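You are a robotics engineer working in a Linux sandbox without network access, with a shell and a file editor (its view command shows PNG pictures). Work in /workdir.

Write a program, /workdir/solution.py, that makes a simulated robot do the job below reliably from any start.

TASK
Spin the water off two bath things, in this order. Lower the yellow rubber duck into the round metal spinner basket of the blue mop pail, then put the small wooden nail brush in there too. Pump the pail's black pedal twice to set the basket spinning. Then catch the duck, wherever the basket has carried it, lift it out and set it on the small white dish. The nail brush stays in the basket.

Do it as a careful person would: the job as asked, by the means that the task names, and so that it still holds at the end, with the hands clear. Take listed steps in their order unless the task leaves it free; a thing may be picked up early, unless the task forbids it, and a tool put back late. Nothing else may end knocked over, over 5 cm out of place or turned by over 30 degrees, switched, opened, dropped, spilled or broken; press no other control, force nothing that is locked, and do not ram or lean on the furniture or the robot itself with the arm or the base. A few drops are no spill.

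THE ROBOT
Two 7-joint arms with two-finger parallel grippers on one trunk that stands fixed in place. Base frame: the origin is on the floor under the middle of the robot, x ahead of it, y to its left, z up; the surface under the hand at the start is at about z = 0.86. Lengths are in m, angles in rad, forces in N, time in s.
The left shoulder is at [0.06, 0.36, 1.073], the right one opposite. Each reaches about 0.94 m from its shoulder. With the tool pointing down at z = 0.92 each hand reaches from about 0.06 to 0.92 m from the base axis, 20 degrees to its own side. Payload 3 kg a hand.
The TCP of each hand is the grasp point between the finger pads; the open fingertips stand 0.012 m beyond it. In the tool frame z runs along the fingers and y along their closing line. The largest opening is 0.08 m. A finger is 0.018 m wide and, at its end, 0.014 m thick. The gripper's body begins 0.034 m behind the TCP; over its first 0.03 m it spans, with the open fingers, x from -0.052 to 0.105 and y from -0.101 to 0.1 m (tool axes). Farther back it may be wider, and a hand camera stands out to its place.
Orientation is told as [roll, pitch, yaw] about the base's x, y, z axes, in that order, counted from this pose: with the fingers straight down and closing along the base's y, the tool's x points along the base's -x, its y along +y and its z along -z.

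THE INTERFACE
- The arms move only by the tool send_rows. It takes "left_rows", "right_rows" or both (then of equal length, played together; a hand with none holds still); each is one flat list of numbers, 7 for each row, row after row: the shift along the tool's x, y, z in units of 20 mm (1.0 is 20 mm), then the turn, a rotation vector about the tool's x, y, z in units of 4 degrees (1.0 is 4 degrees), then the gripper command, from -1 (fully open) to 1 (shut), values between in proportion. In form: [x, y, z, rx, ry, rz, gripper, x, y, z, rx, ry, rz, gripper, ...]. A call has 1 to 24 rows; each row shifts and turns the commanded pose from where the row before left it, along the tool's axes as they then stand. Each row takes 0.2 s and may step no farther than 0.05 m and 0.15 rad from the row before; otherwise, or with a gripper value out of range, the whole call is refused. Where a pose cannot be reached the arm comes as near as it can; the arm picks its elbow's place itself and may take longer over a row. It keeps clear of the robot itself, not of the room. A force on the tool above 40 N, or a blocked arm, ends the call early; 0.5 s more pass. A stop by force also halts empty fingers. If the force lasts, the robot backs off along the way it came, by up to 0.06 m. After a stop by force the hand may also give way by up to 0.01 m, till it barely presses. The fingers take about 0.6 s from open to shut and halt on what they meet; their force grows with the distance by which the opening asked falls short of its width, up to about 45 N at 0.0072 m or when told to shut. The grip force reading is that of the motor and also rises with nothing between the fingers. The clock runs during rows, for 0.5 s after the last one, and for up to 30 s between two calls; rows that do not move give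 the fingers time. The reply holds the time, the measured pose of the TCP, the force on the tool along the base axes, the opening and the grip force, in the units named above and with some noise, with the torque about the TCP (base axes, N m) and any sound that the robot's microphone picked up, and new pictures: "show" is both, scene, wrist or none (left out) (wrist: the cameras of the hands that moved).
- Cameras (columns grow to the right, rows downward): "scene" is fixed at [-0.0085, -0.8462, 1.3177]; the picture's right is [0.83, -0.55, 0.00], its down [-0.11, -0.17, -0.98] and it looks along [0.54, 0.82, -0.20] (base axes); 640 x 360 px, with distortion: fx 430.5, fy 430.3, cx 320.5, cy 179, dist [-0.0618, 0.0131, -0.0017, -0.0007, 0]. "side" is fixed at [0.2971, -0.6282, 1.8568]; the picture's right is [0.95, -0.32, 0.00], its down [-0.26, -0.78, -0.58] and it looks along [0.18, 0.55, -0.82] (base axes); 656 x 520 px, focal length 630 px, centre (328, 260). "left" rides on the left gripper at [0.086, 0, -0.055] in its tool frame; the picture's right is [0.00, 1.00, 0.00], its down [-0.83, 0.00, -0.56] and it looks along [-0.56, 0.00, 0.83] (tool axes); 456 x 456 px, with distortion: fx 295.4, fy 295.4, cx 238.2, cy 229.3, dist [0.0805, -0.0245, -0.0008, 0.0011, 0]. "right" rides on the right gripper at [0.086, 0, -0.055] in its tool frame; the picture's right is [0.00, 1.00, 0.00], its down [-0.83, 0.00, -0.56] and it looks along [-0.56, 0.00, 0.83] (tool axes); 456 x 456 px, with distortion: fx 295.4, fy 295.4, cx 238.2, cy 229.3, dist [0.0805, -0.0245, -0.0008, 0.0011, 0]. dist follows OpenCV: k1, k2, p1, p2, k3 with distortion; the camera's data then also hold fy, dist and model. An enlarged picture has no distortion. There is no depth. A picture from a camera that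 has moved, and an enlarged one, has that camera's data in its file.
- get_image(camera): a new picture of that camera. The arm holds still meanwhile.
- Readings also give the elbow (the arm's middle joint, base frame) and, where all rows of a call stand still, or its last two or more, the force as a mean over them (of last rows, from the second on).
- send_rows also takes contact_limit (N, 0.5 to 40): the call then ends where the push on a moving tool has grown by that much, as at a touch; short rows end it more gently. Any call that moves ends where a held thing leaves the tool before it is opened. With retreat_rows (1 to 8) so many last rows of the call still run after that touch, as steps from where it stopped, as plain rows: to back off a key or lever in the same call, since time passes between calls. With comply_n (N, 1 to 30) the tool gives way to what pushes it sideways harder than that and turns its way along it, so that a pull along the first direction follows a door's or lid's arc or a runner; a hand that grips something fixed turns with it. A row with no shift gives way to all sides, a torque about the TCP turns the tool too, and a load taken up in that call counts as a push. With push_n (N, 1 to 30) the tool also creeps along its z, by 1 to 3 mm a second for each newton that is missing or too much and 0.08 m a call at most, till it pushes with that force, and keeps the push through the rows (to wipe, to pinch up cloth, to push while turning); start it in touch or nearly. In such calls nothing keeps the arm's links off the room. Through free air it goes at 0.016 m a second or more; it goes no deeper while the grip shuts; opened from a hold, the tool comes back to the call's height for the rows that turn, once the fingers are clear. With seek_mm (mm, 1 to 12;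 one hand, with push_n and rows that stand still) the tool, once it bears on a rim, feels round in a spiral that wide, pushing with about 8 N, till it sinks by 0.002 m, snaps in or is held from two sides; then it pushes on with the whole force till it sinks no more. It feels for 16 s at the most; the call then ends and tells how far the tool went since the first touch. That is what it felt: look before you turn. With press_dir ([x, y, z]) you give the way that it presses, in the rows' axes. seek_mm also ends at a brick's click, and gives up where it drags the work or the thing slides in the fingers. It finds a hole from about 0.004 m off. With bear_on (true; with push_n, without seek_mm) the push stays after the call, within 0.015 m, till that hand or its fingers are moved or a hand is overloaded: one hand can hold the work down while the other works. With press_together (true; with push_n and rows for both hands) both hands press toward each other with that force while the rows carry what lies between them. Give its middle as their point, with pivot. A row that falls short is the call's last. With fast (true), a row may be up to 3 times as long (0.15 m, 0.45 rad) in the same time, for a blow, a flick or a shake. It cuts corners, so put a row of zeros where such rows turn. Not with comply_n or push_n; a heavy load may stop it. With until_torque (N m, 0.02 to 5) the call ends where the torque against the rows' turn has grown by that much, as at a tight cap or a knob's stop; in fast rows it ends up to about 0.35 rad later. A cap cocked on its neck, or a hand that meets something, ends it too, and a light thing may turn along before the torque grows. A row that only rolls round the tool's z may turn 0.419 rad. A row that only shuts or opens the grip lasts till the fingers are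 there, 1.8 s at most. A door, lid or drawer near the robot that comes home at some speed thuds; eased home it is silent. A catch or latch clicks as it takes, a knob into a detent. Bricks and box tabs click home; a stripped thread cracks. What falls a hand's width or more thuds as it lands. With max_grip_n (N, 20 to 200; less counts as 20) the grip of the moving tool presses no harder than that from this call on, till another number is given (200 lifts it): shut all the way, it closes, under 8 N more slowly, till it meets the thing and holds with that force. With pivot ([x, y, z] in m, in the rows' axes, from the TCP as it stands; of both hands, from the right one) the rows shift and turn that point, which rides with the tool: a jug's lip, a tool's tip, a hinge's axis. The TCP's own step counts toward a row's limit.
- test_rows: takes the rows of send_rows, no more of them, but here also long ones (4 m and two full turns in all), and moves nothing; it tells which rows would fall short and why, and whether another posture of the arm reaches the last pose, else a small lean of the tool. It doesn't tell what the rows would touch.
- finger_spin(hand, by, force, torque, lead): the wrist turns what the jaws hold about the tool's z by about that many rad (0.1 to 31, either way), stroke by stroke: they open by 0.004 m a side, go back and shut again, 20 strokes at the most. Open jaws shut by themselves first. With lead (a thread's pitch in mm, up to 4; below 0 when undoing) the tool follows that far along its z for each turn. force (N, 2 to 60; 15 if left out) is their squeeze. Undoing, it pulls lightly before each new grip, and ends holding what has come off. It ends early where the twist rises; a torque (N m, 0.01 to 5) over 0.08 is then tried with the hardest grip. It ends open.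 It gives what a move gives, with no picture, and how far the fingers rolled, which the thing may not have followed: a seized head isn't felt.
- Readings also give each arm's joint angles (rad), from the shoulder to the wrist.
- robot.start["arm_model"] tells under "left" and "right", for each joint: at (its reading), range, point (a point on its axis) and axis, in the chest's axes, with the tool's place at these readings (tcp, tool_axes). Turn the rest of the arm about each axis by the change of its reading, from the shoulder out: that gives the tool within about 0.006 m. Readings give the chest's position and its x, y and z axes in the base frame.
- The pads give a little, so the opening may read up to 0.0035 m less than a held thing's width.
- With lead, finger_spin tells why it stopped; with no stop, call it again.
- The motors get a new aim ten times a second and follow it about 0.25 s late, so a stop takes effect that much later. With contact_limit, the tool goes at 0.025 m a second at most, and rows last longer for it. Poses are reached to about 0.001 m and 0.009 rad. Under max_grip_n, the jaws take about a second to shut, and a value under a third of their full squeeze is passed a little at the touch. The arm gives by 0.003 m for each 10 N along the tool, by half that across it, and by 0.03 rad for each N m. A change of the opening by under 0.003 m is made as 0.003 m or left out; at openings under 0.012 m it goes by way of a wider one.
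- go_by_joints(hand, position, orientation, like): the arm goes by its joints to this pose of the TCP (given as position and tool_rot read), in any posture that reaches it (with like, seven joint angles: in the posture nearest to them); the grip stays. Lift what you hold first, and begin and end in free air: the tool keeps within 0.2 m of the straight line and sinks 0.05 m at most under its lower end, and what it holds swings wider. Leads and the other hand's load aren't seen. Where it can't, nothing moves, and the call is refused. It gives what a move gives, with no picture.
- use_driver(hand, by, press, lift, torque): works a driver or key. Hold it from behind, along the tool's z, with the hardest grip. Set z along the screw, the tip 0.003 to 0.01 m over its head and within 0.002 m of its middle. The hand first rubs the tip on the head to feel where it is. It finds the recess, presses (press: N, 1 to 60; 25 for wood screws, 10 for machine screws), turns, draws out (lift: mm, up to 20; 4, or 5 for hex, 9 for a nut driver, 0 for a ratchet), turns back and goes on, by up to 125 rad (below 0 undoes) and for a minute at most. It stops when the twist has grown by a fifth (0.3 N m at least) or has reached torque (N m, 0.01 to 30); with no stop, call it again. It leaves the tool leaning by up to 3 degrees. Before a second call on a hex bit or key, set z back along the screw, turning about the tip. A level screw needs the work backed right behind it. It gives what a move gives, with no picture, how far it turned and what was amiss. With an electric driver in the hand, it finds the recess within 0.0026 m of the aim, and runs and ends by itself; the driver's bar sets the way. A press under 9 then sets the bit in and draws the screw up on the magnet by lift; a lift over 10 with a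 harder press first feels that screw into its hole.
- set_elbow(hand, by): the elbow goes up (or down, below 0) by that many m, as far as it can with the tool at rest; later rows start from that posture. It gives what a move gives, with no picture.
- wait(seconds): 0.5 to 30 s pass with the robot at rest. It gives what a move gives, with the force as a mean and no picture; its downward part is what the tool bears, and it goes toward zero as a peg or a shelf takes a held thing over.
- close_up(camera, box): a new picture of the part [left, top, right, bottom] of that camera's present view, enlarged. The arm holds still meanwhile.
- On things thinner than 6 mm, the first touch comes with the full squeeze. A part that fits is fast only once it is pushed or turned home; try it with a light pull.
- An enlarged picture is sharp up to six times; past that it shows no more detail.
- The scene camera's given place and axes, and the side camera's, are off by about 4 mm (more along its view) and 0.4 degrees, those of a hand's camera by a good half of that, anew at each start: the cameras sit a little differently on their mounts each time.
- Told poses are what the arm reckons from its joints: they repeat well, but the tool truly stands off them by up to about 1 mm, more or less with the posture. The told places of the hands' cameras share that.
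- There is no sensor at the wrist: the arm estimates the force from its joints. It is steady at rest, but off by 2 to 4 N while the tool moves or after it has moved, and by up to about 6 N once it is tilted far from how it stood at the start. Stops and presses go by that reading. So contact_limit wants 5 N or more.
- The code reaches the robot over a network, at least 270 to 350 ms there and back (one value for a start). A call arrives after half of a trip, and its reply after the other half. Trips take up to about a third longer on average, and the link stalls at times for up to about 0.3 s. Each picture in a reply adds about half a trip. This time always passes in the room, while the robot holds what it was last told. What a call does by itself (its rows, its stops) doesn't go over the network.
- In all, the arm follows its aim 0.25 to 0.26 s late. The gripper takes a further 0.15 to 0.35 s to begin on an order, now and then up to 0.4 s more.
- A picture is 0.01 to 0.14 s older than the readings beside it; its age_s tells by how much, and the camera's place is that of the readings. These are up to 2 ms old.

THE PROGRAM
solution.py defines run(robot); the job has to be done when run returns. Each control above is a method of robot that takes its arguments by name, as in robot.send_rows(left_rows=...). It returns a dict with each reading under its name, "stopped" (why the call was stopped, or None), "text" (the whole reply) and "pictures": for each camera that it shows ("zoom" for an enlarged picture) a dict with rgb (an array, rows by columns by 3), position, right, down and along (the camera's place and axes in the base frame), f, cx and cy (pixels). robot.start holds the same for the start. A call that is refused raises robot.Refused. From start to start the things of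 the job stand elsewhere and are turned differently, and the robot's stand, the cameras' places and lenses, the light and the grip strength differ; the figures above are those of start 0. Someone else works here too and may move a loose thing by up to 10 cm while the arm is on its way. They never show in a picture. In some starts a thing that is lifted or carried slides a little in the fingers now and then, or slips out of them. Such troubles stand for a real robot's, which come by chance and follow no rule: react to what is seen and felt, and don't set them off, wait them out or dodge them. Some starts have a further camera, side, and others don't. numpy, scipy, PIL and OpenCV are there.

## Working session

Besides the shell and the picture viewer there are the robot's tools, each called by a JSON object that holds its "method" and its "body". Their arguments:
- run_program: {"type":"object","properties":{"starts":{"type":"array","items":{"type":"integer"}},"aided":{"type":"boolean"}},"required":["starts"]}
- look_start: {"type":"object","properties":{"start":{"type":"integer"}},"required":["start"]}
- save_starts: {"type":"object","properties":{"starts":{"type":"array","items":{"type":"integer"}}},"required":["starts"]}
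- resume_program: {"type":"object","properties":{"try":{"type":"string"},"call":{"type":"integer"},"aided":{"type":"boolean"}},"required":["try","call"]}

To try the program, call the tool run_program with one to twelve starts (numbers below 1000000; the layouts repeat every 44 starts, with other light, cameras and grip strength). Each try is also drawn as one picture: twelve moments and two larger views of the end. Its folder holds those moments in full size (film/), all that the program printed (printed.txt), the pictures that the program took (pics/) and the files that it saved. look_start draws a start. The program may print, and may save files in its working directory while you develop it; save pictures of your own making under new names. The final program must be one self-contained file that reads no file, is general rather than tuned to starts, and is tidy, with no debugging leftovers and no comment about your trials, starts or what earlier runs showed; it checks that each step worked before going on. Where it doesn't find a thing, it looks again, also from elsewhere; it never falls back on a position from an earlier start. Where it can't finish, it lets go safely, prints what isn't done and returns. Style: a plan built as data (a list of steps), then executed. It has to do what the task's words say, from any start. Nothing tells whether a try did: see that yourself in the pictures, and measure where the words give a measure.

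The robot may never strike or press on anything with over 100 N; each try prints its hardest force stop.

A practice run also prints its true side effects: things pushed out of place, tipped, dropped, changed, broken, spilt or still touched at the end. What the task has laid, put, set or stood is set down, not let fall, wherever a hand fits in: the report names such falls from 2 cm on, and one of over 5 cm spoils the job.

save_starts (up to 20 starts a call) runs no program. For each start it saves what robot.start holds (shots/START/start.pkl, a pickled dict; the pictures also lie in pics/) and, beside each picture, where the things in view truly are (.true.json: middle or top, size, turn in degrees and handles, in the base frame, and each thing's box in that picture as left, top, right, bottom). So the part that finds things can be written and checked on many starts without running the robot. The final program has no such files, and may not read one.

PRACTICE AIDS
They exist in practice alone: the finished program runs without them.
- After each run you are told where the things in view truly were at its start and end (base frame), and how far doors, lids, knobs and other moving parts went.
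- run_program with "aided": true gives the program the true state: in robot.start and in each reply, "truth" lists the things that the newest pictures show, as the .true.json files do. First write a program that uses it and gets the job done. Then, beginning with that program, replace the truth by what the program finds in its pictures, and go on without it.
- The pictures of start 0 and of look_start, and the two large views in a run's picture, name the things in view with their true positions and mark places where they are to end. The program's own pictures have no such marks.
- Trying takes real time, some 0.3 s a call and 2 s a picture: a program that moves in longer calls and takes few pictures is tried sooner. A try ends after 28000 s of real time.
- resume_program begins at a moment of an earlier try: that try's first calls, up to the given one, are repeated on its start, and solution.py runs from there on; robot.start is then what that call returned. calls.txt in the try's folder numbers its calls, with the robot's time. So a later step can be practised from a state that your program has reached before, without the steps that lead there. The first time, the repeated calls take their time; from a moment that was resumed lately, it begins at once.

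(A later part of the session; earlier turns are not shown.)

```bash
cd /workdir; ls; wc -l src/*.py; cat build.sh mk.sh lg.sh
```

```text
a.out
b.out
base.txt
bounce_tail.py
build.sh
cal1.npy
dbg.py
drop_tail.py
duckviews.pkl
e1.py
e2.py
e3.py
e4.py
e5.py
ed.py
exp_tail.py
false.pkl
grid.py
lg.sh
lib.py
lie_tail.py
maps
mk.sh
mont.py
o.txt
o1.txt
o2.txt
pics
pics.py
probe1.py
probe2.py
proto13.py
runs
rv.py
share.pkl
shots
sol.py
sol_old.py
sol_pre.py
solution.py
src
src_033
src_041
src_043
src_044
start0
sum16.py
t1.py
t10.py
t11.py
t12.py
t13.py
t14.py
t15.py
t16.py
t17.py
t18.py
t19.py
t2.py
t20.out
t20.py
t21.py
t22.py
t23.py
t24.py
t25.py
t26.py
t27.py
t28.py
t29.py
t3.py
t30.py
t31.py
t32.py
t33.py
t34.py
t35.py
t36.py
t37.py
t38.py
t4.py
t40.py
t41.py
t42.py
t43.py
t44.py
t45.py
t46.py
t47.py
t48.py
t49.py
t5.py
t50.py
t51.py
t52.py
t53.py
t54.py
t55.py
t55_base.txt
t55_new.txt
t56.py
t6.py
t60.py
t61.py
t62.py
t63.py
t64.py
t65.py
t66.py
t67.py
t68.py
t69.py
t7.py
t8.py
t9.py
tab.py
view
  150 src/a_geometry.py
  140 src/b_shapes.py
  187 src/c_views.py
  281 src/d_scene.py
  205 src/e_arm.py
  465 src/f_planner.py
  417 src/g_job.py
 1845 total
#!/bin/bash
cd /workdir && cat src/[a-z]_*.py > sol.py
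#!/bin/bash
cd /workdir && ./build.sh && cat sol.py dbg.py > solution.py && python3 -c "import solution"
#!/bin/bash
# short log of a run
cut -c1-${W:-175} runs/$1/log.txt | grep -v "TEXT.*out of reach\|search\|mount\|swivel\| look \|transfer\|lower to\|track \|NOTE pail\| pedal \| off \|in hand\|fingers (0.0[1-9]"
```

```bash
cd /workdir; cat src/g_job.py
```

```text
# --------------------------------------------------------------------------------- job

class Job:
    """The robot at work: its checks and actions."""

    GRIP_FORCE = {"duck": 20, "brush": 25}
    HOVER = 0.07

    def __init__(self, robot):
        self.arms = [Arm(robot, side) for side in ("left", "right")]
        self.scene = Scene()
        self.planner = Planner(self.scene, self.arms)
        self.arm = None             # the arm at work; the other one is parked
        self.load = None            # the name of what it holds
        self.held = None            # the pose of that in the tool's frame
        self.onward = None          # the arm for which that is set aside on the counter, if any
        self.strokes = 0
        self.before_spin = None     # where the things lay in the pail
        self.outlooks = []          # target and tool pose of each look
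        self.fresh = []             # target and view of each look since things last changed
        self.start_views = [arm.view(overview=True) for arm in self.arms]
        for view in self.start_views:
            self.scene.counter.carve(view)
        for name, picture in robot.start["pictures"].items():
            if name in ("scene", "side"):
                self.start_views.append(Camera().view(picture, overview=True))

    # Moving.

    def use(self, arm):
        for other in self.arms:
            if other is not arm:
                other.park()
        self.arm = arm

    def follow_load(self):
        """Keeps the scene up to date with what the hand holds, and notices when that is lost."""
        if self.load:
            self.scene.poses[self.load] = self.arm.pose @ self.held
            if not self.arm.holding:
                raise Setback(f"the {self.load} slipped out of the fingers")

    def lower(self, pose, height, force=8, slack=0.006, **options):
        """Feels its way down to a height above the pose; a touch well before that is a setback."""
        self.fresh = []
        start = origin(self.arm.pose)[2] - origin(pose)[2]
        way = self.planner.column(self.arm, pose, max(start, height), height)
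        self.arm.follow(way, rest=1, contact_limit=force, **options)
        self.follow_load()
        if origin(self.arm.pose)[2] - origin(pose)[2] > height + slack:
            self.planner.mishaps.append(pose)
            raise Setback("the hand met something on its way down")

    def rise(self):
        if origin(self.arm.pose)[2] < TRAVEL_HEIGHT - 0.015:
            self.arm.follow(self.planner.ascent(self.arm, self.arm.pose))
            self.follow_load()
        if origin(self.arm.pose)[2] < TRAVEL_HEIGHT - 0.04:
            raise Setback(f"the {self.arm.side} arm was held up on its way up")
        self.arm.untangle()
        self.follow_load()

    def recover(self):
        """After a setback: lets go unless a thing is safely held, and takes the hand up."""
        self.fresh = []
        if self.arm is None:
            return
        if self.load and not self.arm.holding:
            self.scene.poses[self.load] = self.arm.pose @ self.held
            self.load = None
        if not self.load and 0.01 < self.arm.width and self.arm.opening == 0:
            self.arm.set_fingers(0.07)
        self.rise()

    # Looking.

    def look(self, target, arm=None):
        """Takes a view of the target from a new direction, if a hand gets near it."""
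        arms = [arm] if arm else sorted(self.arms, key=lambda each: each is not self.arm)
        earlier = [pose for aim, pose in self.outlooks[-3:] if apart(aim, target) < 0.1]
        choice = self.planner.outlook(target, arms[:1] if self.load else arms, earlier)
        if choice.cost == np.inf:
            return
        self.use(choice.arm)
        self.outlooks.append((target, choice.tool))
        self.arm.opening = 0.0 if self.load else WIDE_OPEN
        self.arm.follow(self.arm.route(self.arm.pose, choice.tool), rest=2, show="wrist")
        self.follow_load()
        view = self.arm.view(overview=target[2] < BASKET_FLOOR)
        if target[2] < BASKET_FLOOR:
            self.scene.counter.carve(view)
        self.fresh.append((target, view))

    def sights(self, target, count):
        """At least so many fresh views of the target, or none."""
        for _ in range(count + 1):
            views = [view for aim, view in self.fresh if length(aim - target) < 0.09][-3:]
            if len(views) >= count:
                return views
            self.look(target)
        return []

    def aim(self, name, point):
        """What to look at for a thing at the point: all of the basket, if it is in there."""
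        if name in GRIPS and self.scene.in_pail(point):
            return at_height(self.scene.spot("pail"), BASKET_FLOOR)
        return at_height(point, BASKET_FLOOR if name == "pail" else COUNTER + 0.02)

    def places_for(self, name):
        """Where to look for a thing, the likeliest place first."""
        centre = self.scene.spot("pail") if self.known("pail") else 0.4 * AHEAD
        if self.known(name):
            near = self.scene.spot(name)
        else:
            guess = self.scene.search(name, self.start_views, centre, 0.9)
            near = SHAPES[name].centre(guess.pose) if guess.likely else centre
        places = sorted(self.scene.counter.lookouts(centre), key=lambda place: apart(place, near))
        return [near, near] + ([centre] if name in GRIPS else []) + places

    def stays(self, name, views):
        """Whether the views show a thing where it was last seen."""
        fit = self.scene.track(name, views)
        return fit.likely and apart(origin(fit.pose), origin(self.scene.poses[name])) < 0.01

    def find(self, name):
        """Looks for a thing until views from two sides agree on it; gives those views."""
        # What wasn't seen before has to show clearly, unless it does so nowhere.
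        bars = [Fit.SURE] if self.known(name) else [Fit.CLEAR, Fit.SURE]
        for bar, place in product(bars, self.places_for(name)):
            views = self.sights(self.aim(name, place), 1)
            if name in GRIPS and self.scene.in_pail(place):
                views = self.find("pail")
            guess = self.scene.search(name, views, place, 0.25) if views else Fit()
            if guess.likely:
                spot = SHAPES[name].centre(guess.pose)
                views = self.sights(self.aim(name, spot), 2)
                fit = self.scene.examine(SHAPES[name], views, spot)
                # Reflections in the basket blur the outlines of what lies there.
                if fit.score > bar * (0.7 if name in GRIPS and self.scene.in_pail(spot) else 1):
                    self.scene.note(name, fit.pose)
                    return views
            self.fresh = []
        raise Failure(f"the {name} was not found")

    def get_ready(self, arm):
        """Takes an arm into use; its camera has to have compared a few views of the counter."""
        self.use(arm)
        places = self.scene.counter.lookouts(self.scene.spot("pail"))
        places = places[~self.scene.in_pail(places)]
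        target = places[abs(apart(places, arm.shoulder) - 0.55).argmin()]
        for _ in range(3):
            if len(arm.camera.matches) < 3:
                self.look(target, arm)

    # Carrying things.

    def approach(self, name, pose, heights):
        """Goes down toward a pose; at each height a look has to show the thing in its place."""
        self.arm.travel(self.planner.overhead(pose))
        self.arm.raise_elbow()
        for height in heights:
            self.lower(pose, height, show="wrist")
            if not self.stays(name, [self.arm.view()]):
                raise Setback(f"the {name} is no longer where it was")

    def see_load(self, view):
        fit = self.scene.track_in_hand(self.load, self.arm.pose, view)
        if fit.likely:
            self.held = np.linalg.inv(self.arm.pose) @ fit.pose
            self.follow_load()

    def pick(self, name, grip):
        self.get_ready(grip.arm)
        self.arm.opening = grip.opening
        if self.scene.in_pail(self.scene.spot(name)):
            # Down there the hand's own shadow leaves too little to see.
            self.approach(name, grip.tool, [self.HOVER])
            self.lower(grip.tool, 0.0)
        else:
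            self.approach(name, grip.tool, [self.HOVER, 0.0])
        self.arm.set_fingers(0.0, max_grip_n=self.GRIP_FORCE[name])
        if not self.arm.holding or self.arm.width > 0.056:
            raise Setback(f"the fingers didn't close well on the {name}")
        self.load, self.held = name, np.linalg.inv(grip.tool) @ grip.thing
        self.arm.move([self.planner.above(grip.tool, 0.025)], speed=0.025, rest=1, show="wrist")
        self.follow_load()
        self.see_load(self.arm.view())

    def choose_setting(self, place):
        opening = min(self.arm.width + 0.016, WIDE_OPEN)
        grip = Choice(0.0, self.arm, self.arm.pose, thing=self.arm.pose @ self.held)
        for onward in (self.onward, self.arm):
            setting = self.planner.setting(grip, self.load, opening, place, onward)
            if setting.arm:
                if onward and not self.onward:
                    self.planner.misfits.append(grip)
                self.onward = onward
                return setting
        raise Setback(f"no safe way to set the {self.load} down was found")

    def check_place(self, place, view):
        if not self.onward and not self.stays(place, [view]):
            self.recover()
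            self.find(place)
            raise Setback(f"the {place} was not where it was expected")

    def haul(self, goal, show="none"):
        legs = self.planner.haul(self.arm, goal, self.load, self.held)
        for leg in legs:
            last = leg is legs[-1]
            arrived = self.arm.follow(leg, rest=int(last), show=show if last else "none")
            self.follow_load()
            if not arrived:
                self.planner.mishaps += [goal, self.arm.pose]
                raise Setback(f"the arm was held up while it carried the {self.load}")

    def set_down(self, place):
        self.haul(self.choose_setting(place).tool, show="wrist")
        view = self.arm.view()
        self.see_load(view)
        self.check_place(place, view)
        setting = self.choose_setting(place)
        self.haul(setting.tool)
        self.arm.raise_elbow()
        self.lower(setting.tool, 0.02, show="wrist")
        if place == "dish":
            self.check_place(place, self.arm.view())
        self.lower(setting.tool, -0.001, force=5, slack=0.012)
        self.arm.set_fingers(setting.opening)
        if self.onward:
            self.planner.relays.append((self.load, place))
        self.load = None
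        self.arm.move([self.planner.above(self.arm.pose, 0.04)], speed=0.05)
        self.rise()

    def draw_in(self, name):
        """Pushes a thing from the basket's wall toward its middle."""
        arm, start, end = self.planner.nudge(name)
        self.get_ready(arm)
        self.arm.opening = 0.0
        self.approach(name, start, [self.HOVER])
        self.lower(start, 0.0, force=5, slack=0.016)
        self.arm.follow([end], contact_limit=8)
        self.rise()

    def carry(self, name, place):
        if not self.load and self.planner.wedged(name):
            self.draw_in(name)
            return
        if not self.load:
            grip, self.onward = self.planner.next_move(name, place)
            self.pick(name, grip)
        self.set_down(place)

    def lies(self, name, place):
        """Whether the thing is seen to lie in the pail's basket, or to stand on the dish."""
        if self.load:
            return False
        views = self.find(name)
        if place == "pail":
            return self.scene.in_pail(self.scene.spot(name))
        # A dish that the thing hides is taken to be where it was seen just before.
        fit = self.scene.search(place, views, self.scene.spot(name), 0.13)
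        if fit.sure:
            self.scene.note(place, fit.pose)
        upright = self.scene.poses[name][2, 2] > 0.7
        return upright and apart(self.scene.spot(name), self.scene.spot(place)) < 0.014

    # Pumping.

    def find_pedal(self):
        """Looks round the pail for its pedal, then at the pedal itself."""
        views = self.find("pail")
        for side in np.cross(UP, self.scene.counter.inward) * [[-1], [1]]:
            guess = self.scene.search_pedal(views + self.start_views)
            beside = self.scene.spot("pail") + 0.22 * side + 0.1 * UP
            views = self.sights(PEDAL.centre(guess.pose) if guess.likely else beside, 2)
            fit = self.scene.search_pedal(views)
            if fit.sure:
                self.find("pail")
                self.scene.note("pedal", fit.pose)
                return
        raise Setback("the pedal was not found")

    def contents(self):
        """Points of the duck and the brush, as they are now seen to lie in the pail."""
        for name in GRIPS:
            self.find(name)
        points = [placed(self.scene.poses["duck"], DUCK.body[:, :3]), self.scene.spot("brush")]
        return np.vstack(points) - self.scene.spot("pail")

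    def pump(self, count):
        if self.before_spin is None:
            self.before_spin = self.contents()
        self.find_pedal()
        press = self.planner.pedal_press()
        self.get_ready(press.arm)
        self.arm.opening = 0.0
        self.approach("pedal", press.tool, [self.HOVER])
        self.lower(press.tool, 0.01)

        def arc(*shares):
            pedal = self.scene.poses["pedal"]
            return [pedal_tools(pedal, press.tool, share * PEDAL_TRAVEL) for share in shares]

        while self.strokes < count:
            self.arm.follow(arc(0.0, 0.3, 0.6, 0.9, 1.1), speed=0.2)
            if origin(self.arm.pose)[2] > origin(arc(0.9)[0])[2] and not self.arm.reply["stopped"]:
                self.arm.follow(arc(1.0), contact_limit=8)
            pressed = origin(self.arm.pose)[2] < origin(arc(0.8)[0])[2]
            self.strokes += pressed
            self.arm.move(arc(0.6, 0.3, 0.0, -0.35), speed=0.2)
            if not pressed:
                raise Setback("the pedal didn't go all the way down")
        self.rise()

    def await_rest(self):
        """Watches until two pictures in a row show the duck in one place; tells if it moved."""
        self.look(self.aim("pail", self.scene.spot("pail")))
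        before = 0
        for count in range(30):
            self.arm.move([], rest=5, show="wrist")
            now = cv2.blur(np.nan_to_num(self.arm.view().maps["yellow"]), (7, 7))
            if abs(now - before).sum() < 0.12 * now.sum():
                self.fresh = []
                return count > 1
            before = now
        raise Failure("the basket didn't come to rest")

    def spun(self, count):
        """Whether all strokes are made and the basket has carried its load round and stopped."""
        if self.strokes < count:
            return False
        seen_turning = self.await_rest()
        if apart(self.contents(), self.before_spin).max() > 0.004 or seen_turning:
            return True
        self.strokes = 0
        raise Setback("the strokes didn't turn the basket")

    # Beginning and end.

    def known(self, *names):
        return all(name in self.scene.poses for name in names)

    def survey(self, *names):
        self.find_pedal()
        for name in names:
            if not self.known(name):
                self.find(name)

    def hands_clear(self):
        return self.arm is None

    def withdraw(self):
        self.use(None)

    def give_up(self):
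        """Sets down what is held, on the counter if it can, and takes the hands away."""
        self.recover()
        if self.load:
            self.onward = self.arm
            self.set_down("pail")
        self.withdraw()


@dataclass
class Step:
    """A part of the job: the action is repeated until the check holds."""
    what: str
    check: Callable
    action: Callable
    arguments: tuple = ()


PLAN = [
    Step("find the things", Job.known, Job.survey, ("pail", "pedal", "brush", "dish")),
    Step("lower the duck into the basket", Job.lies, Job.carry, ("duck", "pail")),
    Step("put the brush into the basket", Job.lies, Job.carry, ("brush", "pail")),
    Step("pump the pedal twice and let the basket spin", Job.spun, Job.pump, (2,)),
    Step("set the duck on the dish", Job.lies, Job.carry, ("duck", "dish")),
    Step("leave the brush in the basket", Job.lies, Job.carry, ("brush", "pail")),
    Step("take the hands away", Job.hands_clear, Job.withdraw),
]
ATTEMPTS = 16


def perform(job, step):
    troubled = False
    for _ in range(ATTEMPTS):
        try:
            if troubled:
                job.recover()
            troubled = False
            if step.check(job, *step.arguments):
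                return
            step.action(job, *step.arguments)
        except Setback as setback:
            print(f"{step.what}: {setback}; trying again")
            troubled = True
    raise Failure("too many attempts went wrong")


def run(robot):
    job = Job(robot)
    for index, step in enumerate(PLAN):
        try:
            perform(job, step)
            print(f"done: {step.what}")
        except (Failure, robot.Refused) as failure:
            print(f"stopped: {failure}")
            for left in PLAN[index:-1]:
                print(f"not done: {left.what}")
            try:
                job.give_up()
            except (Setback, Failure, robot.Refused) as trouble:
                print(f"not done: {PLAN[-1].what} ({trouble})")
            return
```

```bash
cd /workdir; cat src/f_planner.py
```

```text
# ---------------------------------------------------------------------------- planning

HEADINGS = around(24)
PITCHES = np.arange(-4, 5) * 0.15
ROLLS = np.arange(-3, 4) * 0.15
DUCK_OFFSET = 0.049   # from the middle of the basket to the duck with its tail at the wall
LEANS = tool_pose(0.0, *np.meshgrid(PITCHES, ROLLS, indexing="ij"))


@dataclass
class Choice:
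    """A pose for a hand, with its cost; thing is where the thing in that hand then is."""
    cost: float = np.inf
    arm: Arm = None
    tool: np.ndarray = None
    opening: float = WIDE_OPEN
    thing: np.ndarray = None

    @property
    def held(self):
        return np.linalg.inv(self.tool) @ self.thing

    def resembles(self, other):
        return self.arm is other.arm and length(origin(self.held) - origin(other.held)) < 0.015


def batches(costs):
    """Indices of the finite costs, a few hundred at a time, the lowest first."""
    order = np.argsort(costs)[:np.isfinite(costs).sum()]
    return [order[first:first + 400] for first in range(0, len(order), 400)]


def cheapest(costs, extra, bound=np.inf):
    """Index and sum of the least cost plus extra cost under the bound; extra is asked as needed."""
    best = None
    for batch in batches(costs):
        batch = batch[costs[batch] < bound]
        if not len(batch):
            break
        totals = costs[batch] + extra(batch, bound - costs[batch])
        if totals.min() < bound:
            best, bound = batch[totals.argmin()], totals.min()
    return best, bound


def duck_grips(pose):
    """Tool poses, openings, costs and the duck's poses once gripped: by head or, lying, body."""
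    heading, pitch, roll, depth, aside, play = combinations(
        bearing(axis(pose, 0)) + HEADINGS, PITCHES, ROLLS, [0.004, 0.007, 0.01],
        [-0.007, -0.004, 0, 0.004, 0.007], [0.028, 0.014])
    tools = tool_pose(heading, pitch, roll)
    head, body = placed(pose, np.array([HEAD_CENTRE, [-0.014, 0, 0.021]]))
    closing, approach = axis(tools, 1) @ pose[:3, :3], axis(tools, 2) @ pose[:3, :3]
    beak = 0.006 * ramp(abs(closing[:, 0]), 0.4, 0.75)
    offsets = np.c_[aside, np.sign(closing[:, 0]) * beak / 2, -depth]
    lying = pose[2, 2] < 0.3
    by_head = abs(closing[:, 2]) < 0.32 + 0.14 * closing[:, 1] ** 2
    by_head &= approach[:, 2] < (0.5 if lying else -0.8)
    by_body = lying & (abs(closing[:, 2]) > 0.87) & (aside == 0)
    flank = unit(UP - axis(tools, 1) * tools[:, 2:3, 1]) * (0.017 + depth[:, None])
    grips = np.where(by_head[:, None, None], moved_to(tools, head) @ shift(offsets),
                     moved_to(tools, body + flank))
    costs = only(by_head | by_body) + by_body + 8 * by_head * ramp(approach[:, 2], 0.05, 0.5)
    # Askew, the finger behind a lying duck's head comes down on its back.
    costs += 12 * lying * by_head * ramp(closing[:, 0] * closing[:, 2], 0.0, 0.2)
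    costs += 0.5 * closing[:, 0] ** 4 + 2 * abs(roll)
    costs += np.interp(depth, [0.004, 0.007, 0.01], [0, 0.5, 4]) + 60 * (0.028 - play)
    costs += np.interp(abs(aside), [0, 0.004, 0.007], [0, 1, 6])
    return grips, 0.0435 + beak + play, costs, np.broadcast_to(pose, grips.shape)


def brush_grips(pose):
    """The same for the brush: across its wood; jaws that come askew turn it most of the way."""
    yaw = bearing(axis(pose, 0))
    heading, pitch, roll, along = combinations(
        yaw + HEADINGS, PITCHES[abs(PITCHES) < 0.5], ROLLS[abs(ROLLS) < 0.35],
        [-0.032, -0.025, -0.013, 0, 0.013, 0.025, 0.032])
    skew = wrap(2 * (heading - yaw)) / 2
    height = 0.006 if pose[2, 2] < -0.5 else 0.016
    points = origin(pose) + np.outer(along, axis(pose, 0)) + height * UP
    widths = (0.036 + 0.018 * abs(np.sin(skew))) / np.cos(np.minimum(abs(skew), 1))
    openings = np.minimum(widths + 0.022 + 0.02 * abs(roll), WIDE_OPEN)
    tools = moved_to(tool_pose(heading, pitch, roll), points)
    swing = turn(axis(tools, 0), roll) @ turn(UP, skew - np.clip(0.4 * skew, -0.27, 0.27))
    costs = only(abs(skew) < 0.8) + 1.5 * abs(skew) + 6 * abs(roll) + 0.5 * (abs(along) > 0.03)
    return tools, openings, costs, shift(points) @ swing @ shift(-points) @ pose


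GRIPS = {"duck": duck_grips, "brush": brush_grips}
FLOORS = {"pail": BASKET_FLOOR, "dish": DISH_FLOOR}


def hanging(shape, held, floor):
    """For each pitch of the hand: its pose as low as it can take a held thing, and a cost."""
    things = LEANS @ held
    rolls, heights = np.array(shape.rests).T
    tilts = np.arccos(np.clip(things[..., 2, 1:3] @ [np.sin(rolls), np.cos(rolls)], -1, 1))
    rest, tilt = tilts.argmin(axis=-1), tilts.min(axis=-1)
    levels = floor - (things[..., 2, :3] @ shape.hull.T).min(axis=-1) - things[..., 2, 3]
    if floor == BASKET_FLOOR:
        palm = (LEANS[..., 2, :3] @ PALM[:, :3].T - PALM[:, 3]).min(axis=-1)
        levels = np.maximum(levels, BASKET_RIM + 0.003 - palm)
    resting = floor + heights + shape.middle[2] * np.cos(rolls)
    fall = levels + shape.centre(things)[..., 2] - resting[rest]
    costs = only(tilt < shape.tilt)
    if shape is DUCK:
        # A duck that has toppled is stood up on the counter: let go well aslant, it rocks upright.
        if floor == COUNTER:
            costs = np.minimum(costs, 3 + only(tilt < 0.85))
        costs += 3 * tilt + np.where(rest > 0, 20 + only(floor == COUNTER), 0)
    costs += only(fall < 0.04) + 40 * fall + 5 * ramp(fall, 0.016, 0.04)
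    best = np.arange(len(PITCHES)), (costs + abs(ROLLS)).argmin(axis=1)
    return shift(np.outer(levels[best], UP)) @ LEANS[best], costs[best]


def pedal_tools(pedal, tools, angle):
    """The tools moved so that the shut fingertips are on the tread, that far down."""
    tread = pedal @ shift(PEDAL_PIVOT) @ turn(LEFT, angle - PEDAL_SLOPE) @ shift(PEDAL_TREAD)
    edge = 0.012 * abs(dot(axis(tools, 1), axis(tread, 2)))[..., None] * axis(tread, 2)
    return moved_to(tools, origin(tread) + edge - 0.012 * axis(tools, 2))


class Planner:
    """Chooses poses for the hands."""

    def __init__(self, scene, arms):
        self.scene, self.arms = scene, arms
        self.mishaps = []   # tool poses at or toward which the arm met something
        self.misfits = []   # grips in which a thing turned out not to go into its place
        self.relays = []    # thing and place, for each time that a thing was set aside on its way

    def above(self, poses, height):
        """The poses raised along their way of approach, which slants away from the pail's wall."""
        spokes = (origin(poses) - self.scene.spot("pail")) * FLAT
        slant = np.interp(length(spokes), [0.05, 0.11, 0.14, 0.3, 0.4], [-2.5, -1, 0.7, 0.3, 0])
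        return shift((UP + spokes * slant[..., None]) * np.asarray(height)[..., None]) @ poses

    def overhead(self, pose):
        return self.above(pose, TRAVEL_HEIGHT - origin(pose)[2])

    def column(self, arm, pose, first, last):
        """Poses along the way of approach to a pose, from one height above it to another."""
        heights = np.linspace(first, last, int(abs(first - last) / 0.035) + 2)
        return arm.eased(self.above(pose, heights[1:]))

    def ascent(self, arm, pose):
        return self.column(arm, pose, 0, TRAVEL_HEIGHT - origin(pose)[2])

    def tightness(self, centres, radii, name):
        """A cost for balls that come near anything but the named thing; infinite if they touch."""
        def cost(gaps, least, ample, leeway=0.0):
            """The leeway is a last resort; the hand then has to feel whether it fits."""
            gap = (gaps - radii).min(axis=1)
            nearness = np.maximum(ample - gap, 0) / ample
            return only(gap > least - leeway) + 10 * (gap < least) + nearness ** 2

        spoke, height = apart(centres, self.scene.spot("pail")), centres[..., 2]
        share = ramp(height, COUNTER, PAIL_RIM - 0.0035)
        wall = np.hypot(spoke - np.interp(share, [0, 1], [PAIL_FOOT, PAIL_RADIUS]) + 0.0035,
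                        np.maximum(height - PAIL_RIM + 0.0035, 0)) - 0.0035
        inside, over = np.maximum(BASKET_RADIUS - spoke, 0), np.maximum(height - BASKET_RIM, 0)
        basket = np.where(spoke < PAIL_FOOT, np.hypot(inside, over), 1.0)
        total = 3 * cost(wall, 0.002, 0.02, 0.003) + cost(basket, 0.001, 0.008, 0.004)
        total += 3 * cost(self.scene.counter.room(centres), 0.004, 0.03)
        # Thin things can escape the map, and the back of the counter is where things stand.
        far_back = ramp(self.scene.counter.depth(centres) + radii, 0.3, 0.38)
        total += 2 * (far_back * (height - radii < PAIL_RIM)).max(axis=1)
        for other in self.scene.poses.keys() - {"pail", "dish", name}:
            body = SHAPES[other].body
            points = placed(self.scene.poses[other], body[:, :3])
            gaps = cdist(points, centres.reshape(-1, 3)) - body[:, 3:]
            total += 2 * cost(gaps.min(axis=0).reshape(height.shape), -0.005, 0.015)
        return total

    def crowding(self, arm, tools, openings, name=None, held=None, limits=np.inf):
        """The tightness for the arm and its load on the way down to the poses, up to the limits."""
        costs, openings = np.zeros(len(tools)), np.broadcast_to(openings, len(tools))
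        for height in (0, 0.02, 0.04, 0.06, 0.1, 0.15):
            some = costs < limits
            if not some.any():
                break
            poses = arm.eased(self.above(tools[some], height))
            centres, radii = arm.bulk(poses, openings[some])
            lowest = (centres[..., 2] - radii).min(axis=1) - COUNTER
            total = self.tightness(centres, radii, name)
            total += only(lowest > 0.008) + ramp(lowest, 0.02, 0)
            if held is not None:
                body = SHAPES[name].body
                total += self.tightness(placed(poses @ held, body[:, :3]), body[:, 3], name)
            costs[some] = np.maximum(costs[some], total)
        for pose in self.mishaps:
            near = ramp(length(origin(tools) - origin(pose)), 0.06, 0.02)
            costs += 3 * near * ramp(dot(axis(tools, 0), axis(pose, 0)), 0.6, 1)
        return costs

    def hazard(self, shape, things):
        """A cost for where a thing would roll to if it fell from these poses."""
        counter, falls = self.scene.counter, origin(things)[:, 2:] - COUNTER
        ends = (shape.centre(things) + falls * (things[:, :3, :3] @ shape.bounce)) * FLAT
        costs = ramp(counter.depth(ends), 0.16, 0.02)
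        costs += 0.5 * ramp(apart(ends, self.scene.spot("pail")), 0.2, 0.14)
        return costs + 0.7 * ramp(counter.room(ends + UP * (COUNTER + 0.03)), 0.15, 0.02)

    def low_way(self, arm, start, name, held, limit):
        """A way close over the counter to where a load best changes height, if there is room.

        That is close beside the pail, with the load so turned that a fall would do no harm.
        """
        counter, pail = self.scene.counter, self.scene.spot("pail")
        along = np.cross(UP, counter.inward)
        along *= np.sign((origin(start) - pail) @ along)
        depths = np.array([0.12, 0.145, 0.17]) - counter.depth(pail)
        angle, aside, back = combinations(HEADINGS, [0.2, 0.22, 0.245, 0.27, 0.31], depths)
        spots = pail + np.outer(aside, along) + np.outer(back, counter.inward)
        ends = moved_to(turn(UP, angle) @ start, at_height(spots, origin(start)[2]))
        ends = np.vstack([arm.eased(ends), start[None]])
        costs = 3 * apart(origin(ends), pail) + 0.2 * arm.strain(ends)
        costs += 0.08 * abs(arm.twist(ends) - arm.twist(start))
        for height in (0.0, 0.1, 0.2):
            tools = arm.eased(self.above(ends, height))
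            costs += 0.7 * self.hazard(SHAPES[name], tools @ held)
            costs += only(abs(arm.twist(tools)) < arm.MAX_TWIST)
        costs += only(self.crowding(arm, ends, arm.width, name, held, limit) < limit)
        for index in np.argsort(costs)[:min(np.isfinite(costs).sum(), 60)]:
            way = arm.route(start, ends[index])
            if self.crowding(arm, way, arm.width, name, held).max() < limit:
                return [start, *way]
        return []

    def haul(self, arm, goal, name, held):
        """The legs of a way that brings a load above the goal, high only over the pail's rim."""
        def in_pail(pose):
            return self.scene.in_pail(origin(pose))

        def on_counter(pose):
            return origin(pose)[2] < BASKET_FLOOR + 0.02 and not in_pail(pose)

        def tightest(poses):
            return self.crowding(arm, np.array(poses), arm.width, name, held).max()

        low_goal, outset, finish = self.above(goal, LOW_CARRY), [], []
        if on_counter(arm.pose):
            underside = placed(arm.pose @ held, SHAPES[name].hull)[:, 2].min()
            start = self.above(arm.pose, COUNTER + LOW_CARRY - underside)
            limit = 0.4 + min(tightest([start]), 1.1)
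            direct = [start, *arm.route(start, low_goal)]
            if on_counter(goal) and tightest(direct) < limit:
                return [direct]
            outset = self.low_way(arm, start, name, held, limit)
        if on_counter(goal):
            limit = 0.4 + min(tightest([low_goal]), 1.1)
            finish = self.low_way(arm, low_goal, name, held, limit)[::-1]
        up = self.ascent(arm, outset[-1] if outset else arm.pose)
        down = [*self.ascent(arm, finish[0])[::-1], finish[0]] if finish else [self.overhead(goal)]
        # The hand does its turning over the basket, which would catch the load.
        outer, inner = sorted((up[-1], down[0]), key=in_pail)
        via = arm.swung(outer, origin(inner)) if in_pail(inner) != in_pail(outer) else up[-1]
        across = [*arm.route(up[-1], via), *arm.route(via, down[0])]
        aloft = [*up, up[-1], *across, *arm.eased(np.array(down))]
        return [leg for leg in (outset, aloft, finish[1:]) if leg]

    def outlook(self, target, arms, earlier):
        """From where to look at the target: steeply, unhindered, and unlike the earlier poses."""
        heading, slant = combinations(HEADINGS, [0.12, 0.27, 0.42, 0.6, 0.8])
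        tools = tool_pose(heading, CAMERA_SLANT - 0.2 - slant)
        eyes = placed(tools, CAMERA_PLACE[None])[:, 0]
        back = np.tan(slant) * (TRAVEL_HEIGHT + eyes[:, 2] - target[2])
        spots = target - eyes - back[:, None] * axis(turn(UP, heading), 0)
        tools = moved_to(tools, at_height(spots, TRAVEL_HEIGHT))
        eyes += origin(tools)
        depth = self.scene.counter.depth
        costs = only((depth(origin(tools) - 0.25 * axis(tools, 2)) < 0.29) & (depth(eyes) < 0.4))
        hidden = self.scene.behind_pail(eyes[:, None], target + ring(0.06, 0.0, 12))
        costs += 1.5 * abs(slant - 0.27) + 3 * hidden.mean(axis=1)
        for pose in earlier:
            costs += ramp(abs(wrap(heading - bearing(-axis(pose, 0)))), 1.6, 0)
        choices = []
        for rank, arm in enumerate(arms):
            turning = abs(arm.twist(tools) - arm.twist(arm.pose))
            totals = costs + 0.2 * arm.strain(tools) + 0.12 * turning + 1.3 * rank
            choices.append(Choice(totals.min(), arm, tools[totals.argmin()]))
        return min(choices, key=lambda choice: choice.cost)

    def spots(self, name, source, onward):
        """Places on the counter where a thing from the source can wait for an arm, and costs."""
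        counter, pail = self.scene.counter, self.scene.spot("pail")
        spots, along = counter.free_spots(), np.cross(UP, counter.inward)
        spots = spots[apart(spots, onward.shoulder) < 0.85]
        for other in self.scene.poses.keys() - {name}:
            spots = spots[apart(spots, self.scene.spot(other)) > SHAPES[other].radius + 0.06]
        across_pail = ((spots - pail) @ along) * ((source - pail) @ along) < 0
        costs = 2 * ramp(apart(spots, onward.shoulder), 0.7, 0.9) + apart(spots, source)
        costs += 2 * ramp(apart(spots, pail), 0.29, 0.19)
        costs += 2 * ramp(apart(spots, self.scene.spot("pedal")), 0.2, 0.12)
        costs += ramp(counter.depth(spots), 0.13, 0.05)
        costs += ramp(counter.room(spots + 0.1 * UP), 0.15, 0.05)
        return spots, costs + 1.5 * (across_pail & ~self.scene.in_pail(source))

    @cached_property
    def hindrance(self):
        """For twelve places of the duck in the basket, what it adds to the cost for the brush."""
        middle = shift(at_height(self.scene.spot("pail"), BASKET_FLOOR))
        pitch, along = combinations([-0.3, 0.3], [-0.025, 0.025])
        tools = middle @ moved_to(tool_pose(0.0, pitch), np.outer(along, AHEAD) + 0.016 * UP)
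        grips = [Choice(0.0, arm, tool, thing=middle) for arm in self.arms for tool in tools]
        costs = np.full(12, 8.0)
        ducks = middle @ turn(UP, around(12) + np.pi) @ shift(-DUCK_OFFSET * AHEAD)
        for index, duck in enumerate(ducks):
            with self.scene.supposing("duck", duck):
                for grip in grips:
                    setting = self.setting(grip, "brush", 0.054, "pail", bound=costs[index])
                    costs[index] = min(costs[index], setting.cost)
        return costs - costs.min()

    def setting(self, grip, name, opening, place, onward=None, bound=np.inf):
        """How a gripped thing is best set in its place, or on the counter for an onward arm."""
        arm, held = grip.arm, grip.held
        shape, goal = SHAPES[name], self.scene.spot(place)
        floor = COUNTER if onward else FLOORS[place]
        hands, pitch_costs = hanging(shape, held, floor)
        if onward:
            spots, spot_costs = self.spots(name, origin(grip.thing), onward)
        elif place == "pail":
            along, across = combinations(np.arange(-4, 8) * 0.0085, np.arange(-2, 3) * 0.011)
            spots, spot_costs = np.c_[along, across, 0 * along], 0 * along
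        else:
            spots, spot_costs = goal[None], np.zeros(1)
        pitches = np.flatnonzero(pitch_costs < bound)
        heading, pitch, spot = combinations(HEADINGS, pitches, np.arange(len(spots)))
        if not len(heading):
            return Choice()
        tools = turn(UP, heading) @ hands[pitch]
        if floor == BASKET_FLOOR:
            offsets = placed(turn(UP, heading), spots[spot][:, None])[:, 0]
            tools = shift(goal * FLAT + offsets) @ tools
        else:
            tools = shift((spots[spot] - shape.centre(tools @ held)) * FLAT) @ tools
        things = tools @ held
        centres = shape.centre(things)
        costs = pitch_costs[pitch] + spot_costs[spot] + arm.strain(tools)
        costs += 0.1 * abs(arm.twist(tools) - arm.twist(grip.tool))
        if floor == BASKET_FLOOR and shape is DUCK:
            # Tail to the wall: the spin leaves its head near the middle, and the brush has room.
            askew = abs(wrap(bearing(goal - centres) - bearing(axis(things, 0))))
            costs += askew + 6 * ramp(askew, 0.2, 0.9)
            costs += 200 * abs(apart(centres, goal) - DUCK_OFFSET)
            side = bearing(centres - goal)
            costs += np.interp(side, around(12), self.hindrance, period=2 * np.pi)
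        elif shape is DUCK:
            costs += 0.5 * self.hazard(shape, shift(LOW_CARRY * UP) @ things)
            # One that still lies is best stood up next if its head is toward the robot.
            costs += 2 * (things[:, 2, 2] < 0.3) * (1 + axis(things, 2) @ self.scene.counter.inward)
        elif onward:
            costs += 1 - abs(dot(axis(things, 0), unit((centres - onward.shoulder) * FLAT)))

        def crowding(some, limits):
            return self.crowding(arm, tools[some], opening, name, held, limits)

        best, cost = cheapest(costs, crowding, bound)
        return Choice() if best is None else Choice(cost, arm, tools[best], opening, things[best])

    def grips(self, name):
        """Safe grips on a thing as it lies; awkward ones only if there are too few others."""
        shape, pail = SHAPES[name], self.scene.spot("pail")
        tools, openings, costs, things = GRIPS[name](self.scene.poses[name])
        if not self.scene.in_pail(self.scene.spot(name)):
            swung = apart(placed(things, shape.body[:, :3]), pail) - shape.body[:, 3]
            costs = costs + 2 * ramp(swung.min(axis=1), PAIL_FOOT + 0.006, PAIL_FOOT - 0.01)
        for arm in self.arms:
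            totals, good = costs + arm.strain(tools), 0
            for batch in batches(totals):
                crowding = self.crowding(arm, tools[batch], openings[batch], name)
                for index, total in zip(batch, totals[batch] + crowding):
                    if total < np.inf:
                        yield Choice(total, arm, tools[index], openings[index], things[index])
                good += np.sum(crowding < 1.5)
                if good > 300:
                    break

    def transfer(self, name, place, onward=None, bound=np.inf):
        """The grip and the setting that together cost least, and that cost."""
        floor = COUNTER if onward else FLOORS[place]
        ranked = []
        for grip in self.grips(name):
            grip.cost += 0 if onward else 12 * sum(map(grip.resembles, self.misfits))
            ranked.append((grip.cost + hanging(SHAPES[name], grip.held, floor)[1].min(), grip))
        best, tried, budget = (bound, None, None), set(), 60
        for least, grip in sorted(ranked, key=lambda entry: entry[0]):
            if least + 0.5 >= best[0] or budget <= 0:
                break
            hold = (grip.arm.side, *np.round(grip.held, 3).flat)
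            if hold not in tried:
                tried.add(hold)
                setting = self.setting(grip, name, 0.054, place, onward, best[0] - grip.cost - 0.1)
                if setting.arm:
                    best = (grip.cost + setting.cost, grip, setting)
                budget -= 2 if best[1] else 0.2
        return best

    def next_move(self, name, place):
        """A grip for taking a thing to its place, and the onward arm if it is first set aside."""
        least, grip, _ = self.transfer(name, place)
        move, bother = (grip, None), 1.5 + 5 * self.relays.count((name, place))
        goal = self.scene.spot(place)
        for onward in sorted(self.arms, key=lambda arm: apart(arm.shoulder, goal)):
            if least < bother + 2:
                break
            first, grip, setting = self.transfer(name, place, onward, bound=least - bother - 1)
            if grip:
                with self.scene.supposing(name, SHAPES[name].settled(setting.thing, COUNTER)):
                    second, regrip, _ = self.transfer(name, place, bound=least - bother - first)
                if regrip or not move[0]:
                    least, move = first + bother + second, (grip, onward)
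        if not move[0]:
            raise Setback(f"no safe grip on the {name} was found")
        return move

    def wedged(self, name):
        """Whether a toppled duck lies so near the basket's wall that there is no good grip."""
        spot = self.scene.spot(name)
        if name != "duck" or self.scene.poses[name][2, 2] > 0.3 or not self.scene.in_pail(spot):
            return False
        off_centre = apart(spot, self.scene.spot("pail")) > 0.03
        return off_centre and all(grip.cost > 7 for grip in self.grips(name))

    def nudge(self, name):
        """Where shut fingers fit between a thing and the basket's wall, and where they push to."""
        pail = at_height(self.scene.spot("pail"), BASKET_FLOOR)
        outward = unit((self.scene.spot(name) - pail) * FLAT)
        heading, pitch, roll, spoke, height = combinations(
            HEADINGS, PITCHES, ROLLS, [0.066, 0.072, 0.078, 0.084], [0.06, 0.066, 0.072])
        spots = pail + np.outer(spoke, outward) + np.outer(height, UP)
        tools = moved_to(tool_pose(heading, pitch, roll), spots)
        ends = moved_to(tools, pail + 0.03 * outward + 0.063 * UP)
        costs = only(spoke > apart(self.scene.spot(name), pail) + 0.015) + 200 * height
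        least, plan = np.inf, None
        for arm in self.arms:
            def crowding(some, _):
                return (self.crowding(arm, tools[some], 0.0)
                        + self.crowding(arm, ends[some], 0.0, name))

            best, least = cheapest(costs + arm.strain(tools) + arm.strain(ends), crowding, least)
            plan = plan if best is None else (arm, tools[best], ends[best])
        if plan is None:
            raise Setback(f"the fingers find no room behind the {name}")
        return plan

    def pedal_press(self):
        """The arm and the hand's turn for pressing the pedal, with the fingertips on its tread."""
        pedal = self.scene.poses["pedal"]
        askew, pitch, roll = combinations(np.arange(-3, 4) * 0.3, [-0.45, -0.3, -0.15], ROLLS[1:-1])
        tools = tool_pose(bearing(-axis(pedal, 0)) + askew, pitch, roll)
        top, bottom = (pedal_tools(pedal, tools, angle) for angle in (0.0, PEDAL_TRAVEL))
        choices = []
        for arm in self.arms:
            costs = 4 * abs(pitch + 0.3) + askew ** 2 + 3 * abs(roll)
            for poses in (top, bottom):
                costs += arm.strain(poses) + self.crowding(arm, poses, 0.0, "pedal")
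            choices.append(Choice(costs.min(), arm, top[costs.argmin()], 0.0))
        best = min(choices, key=lambda choice: choice.cost)
        if best.cost == np.inf:
            raise Setback("no safe way to the pedal was found")
        return best
```

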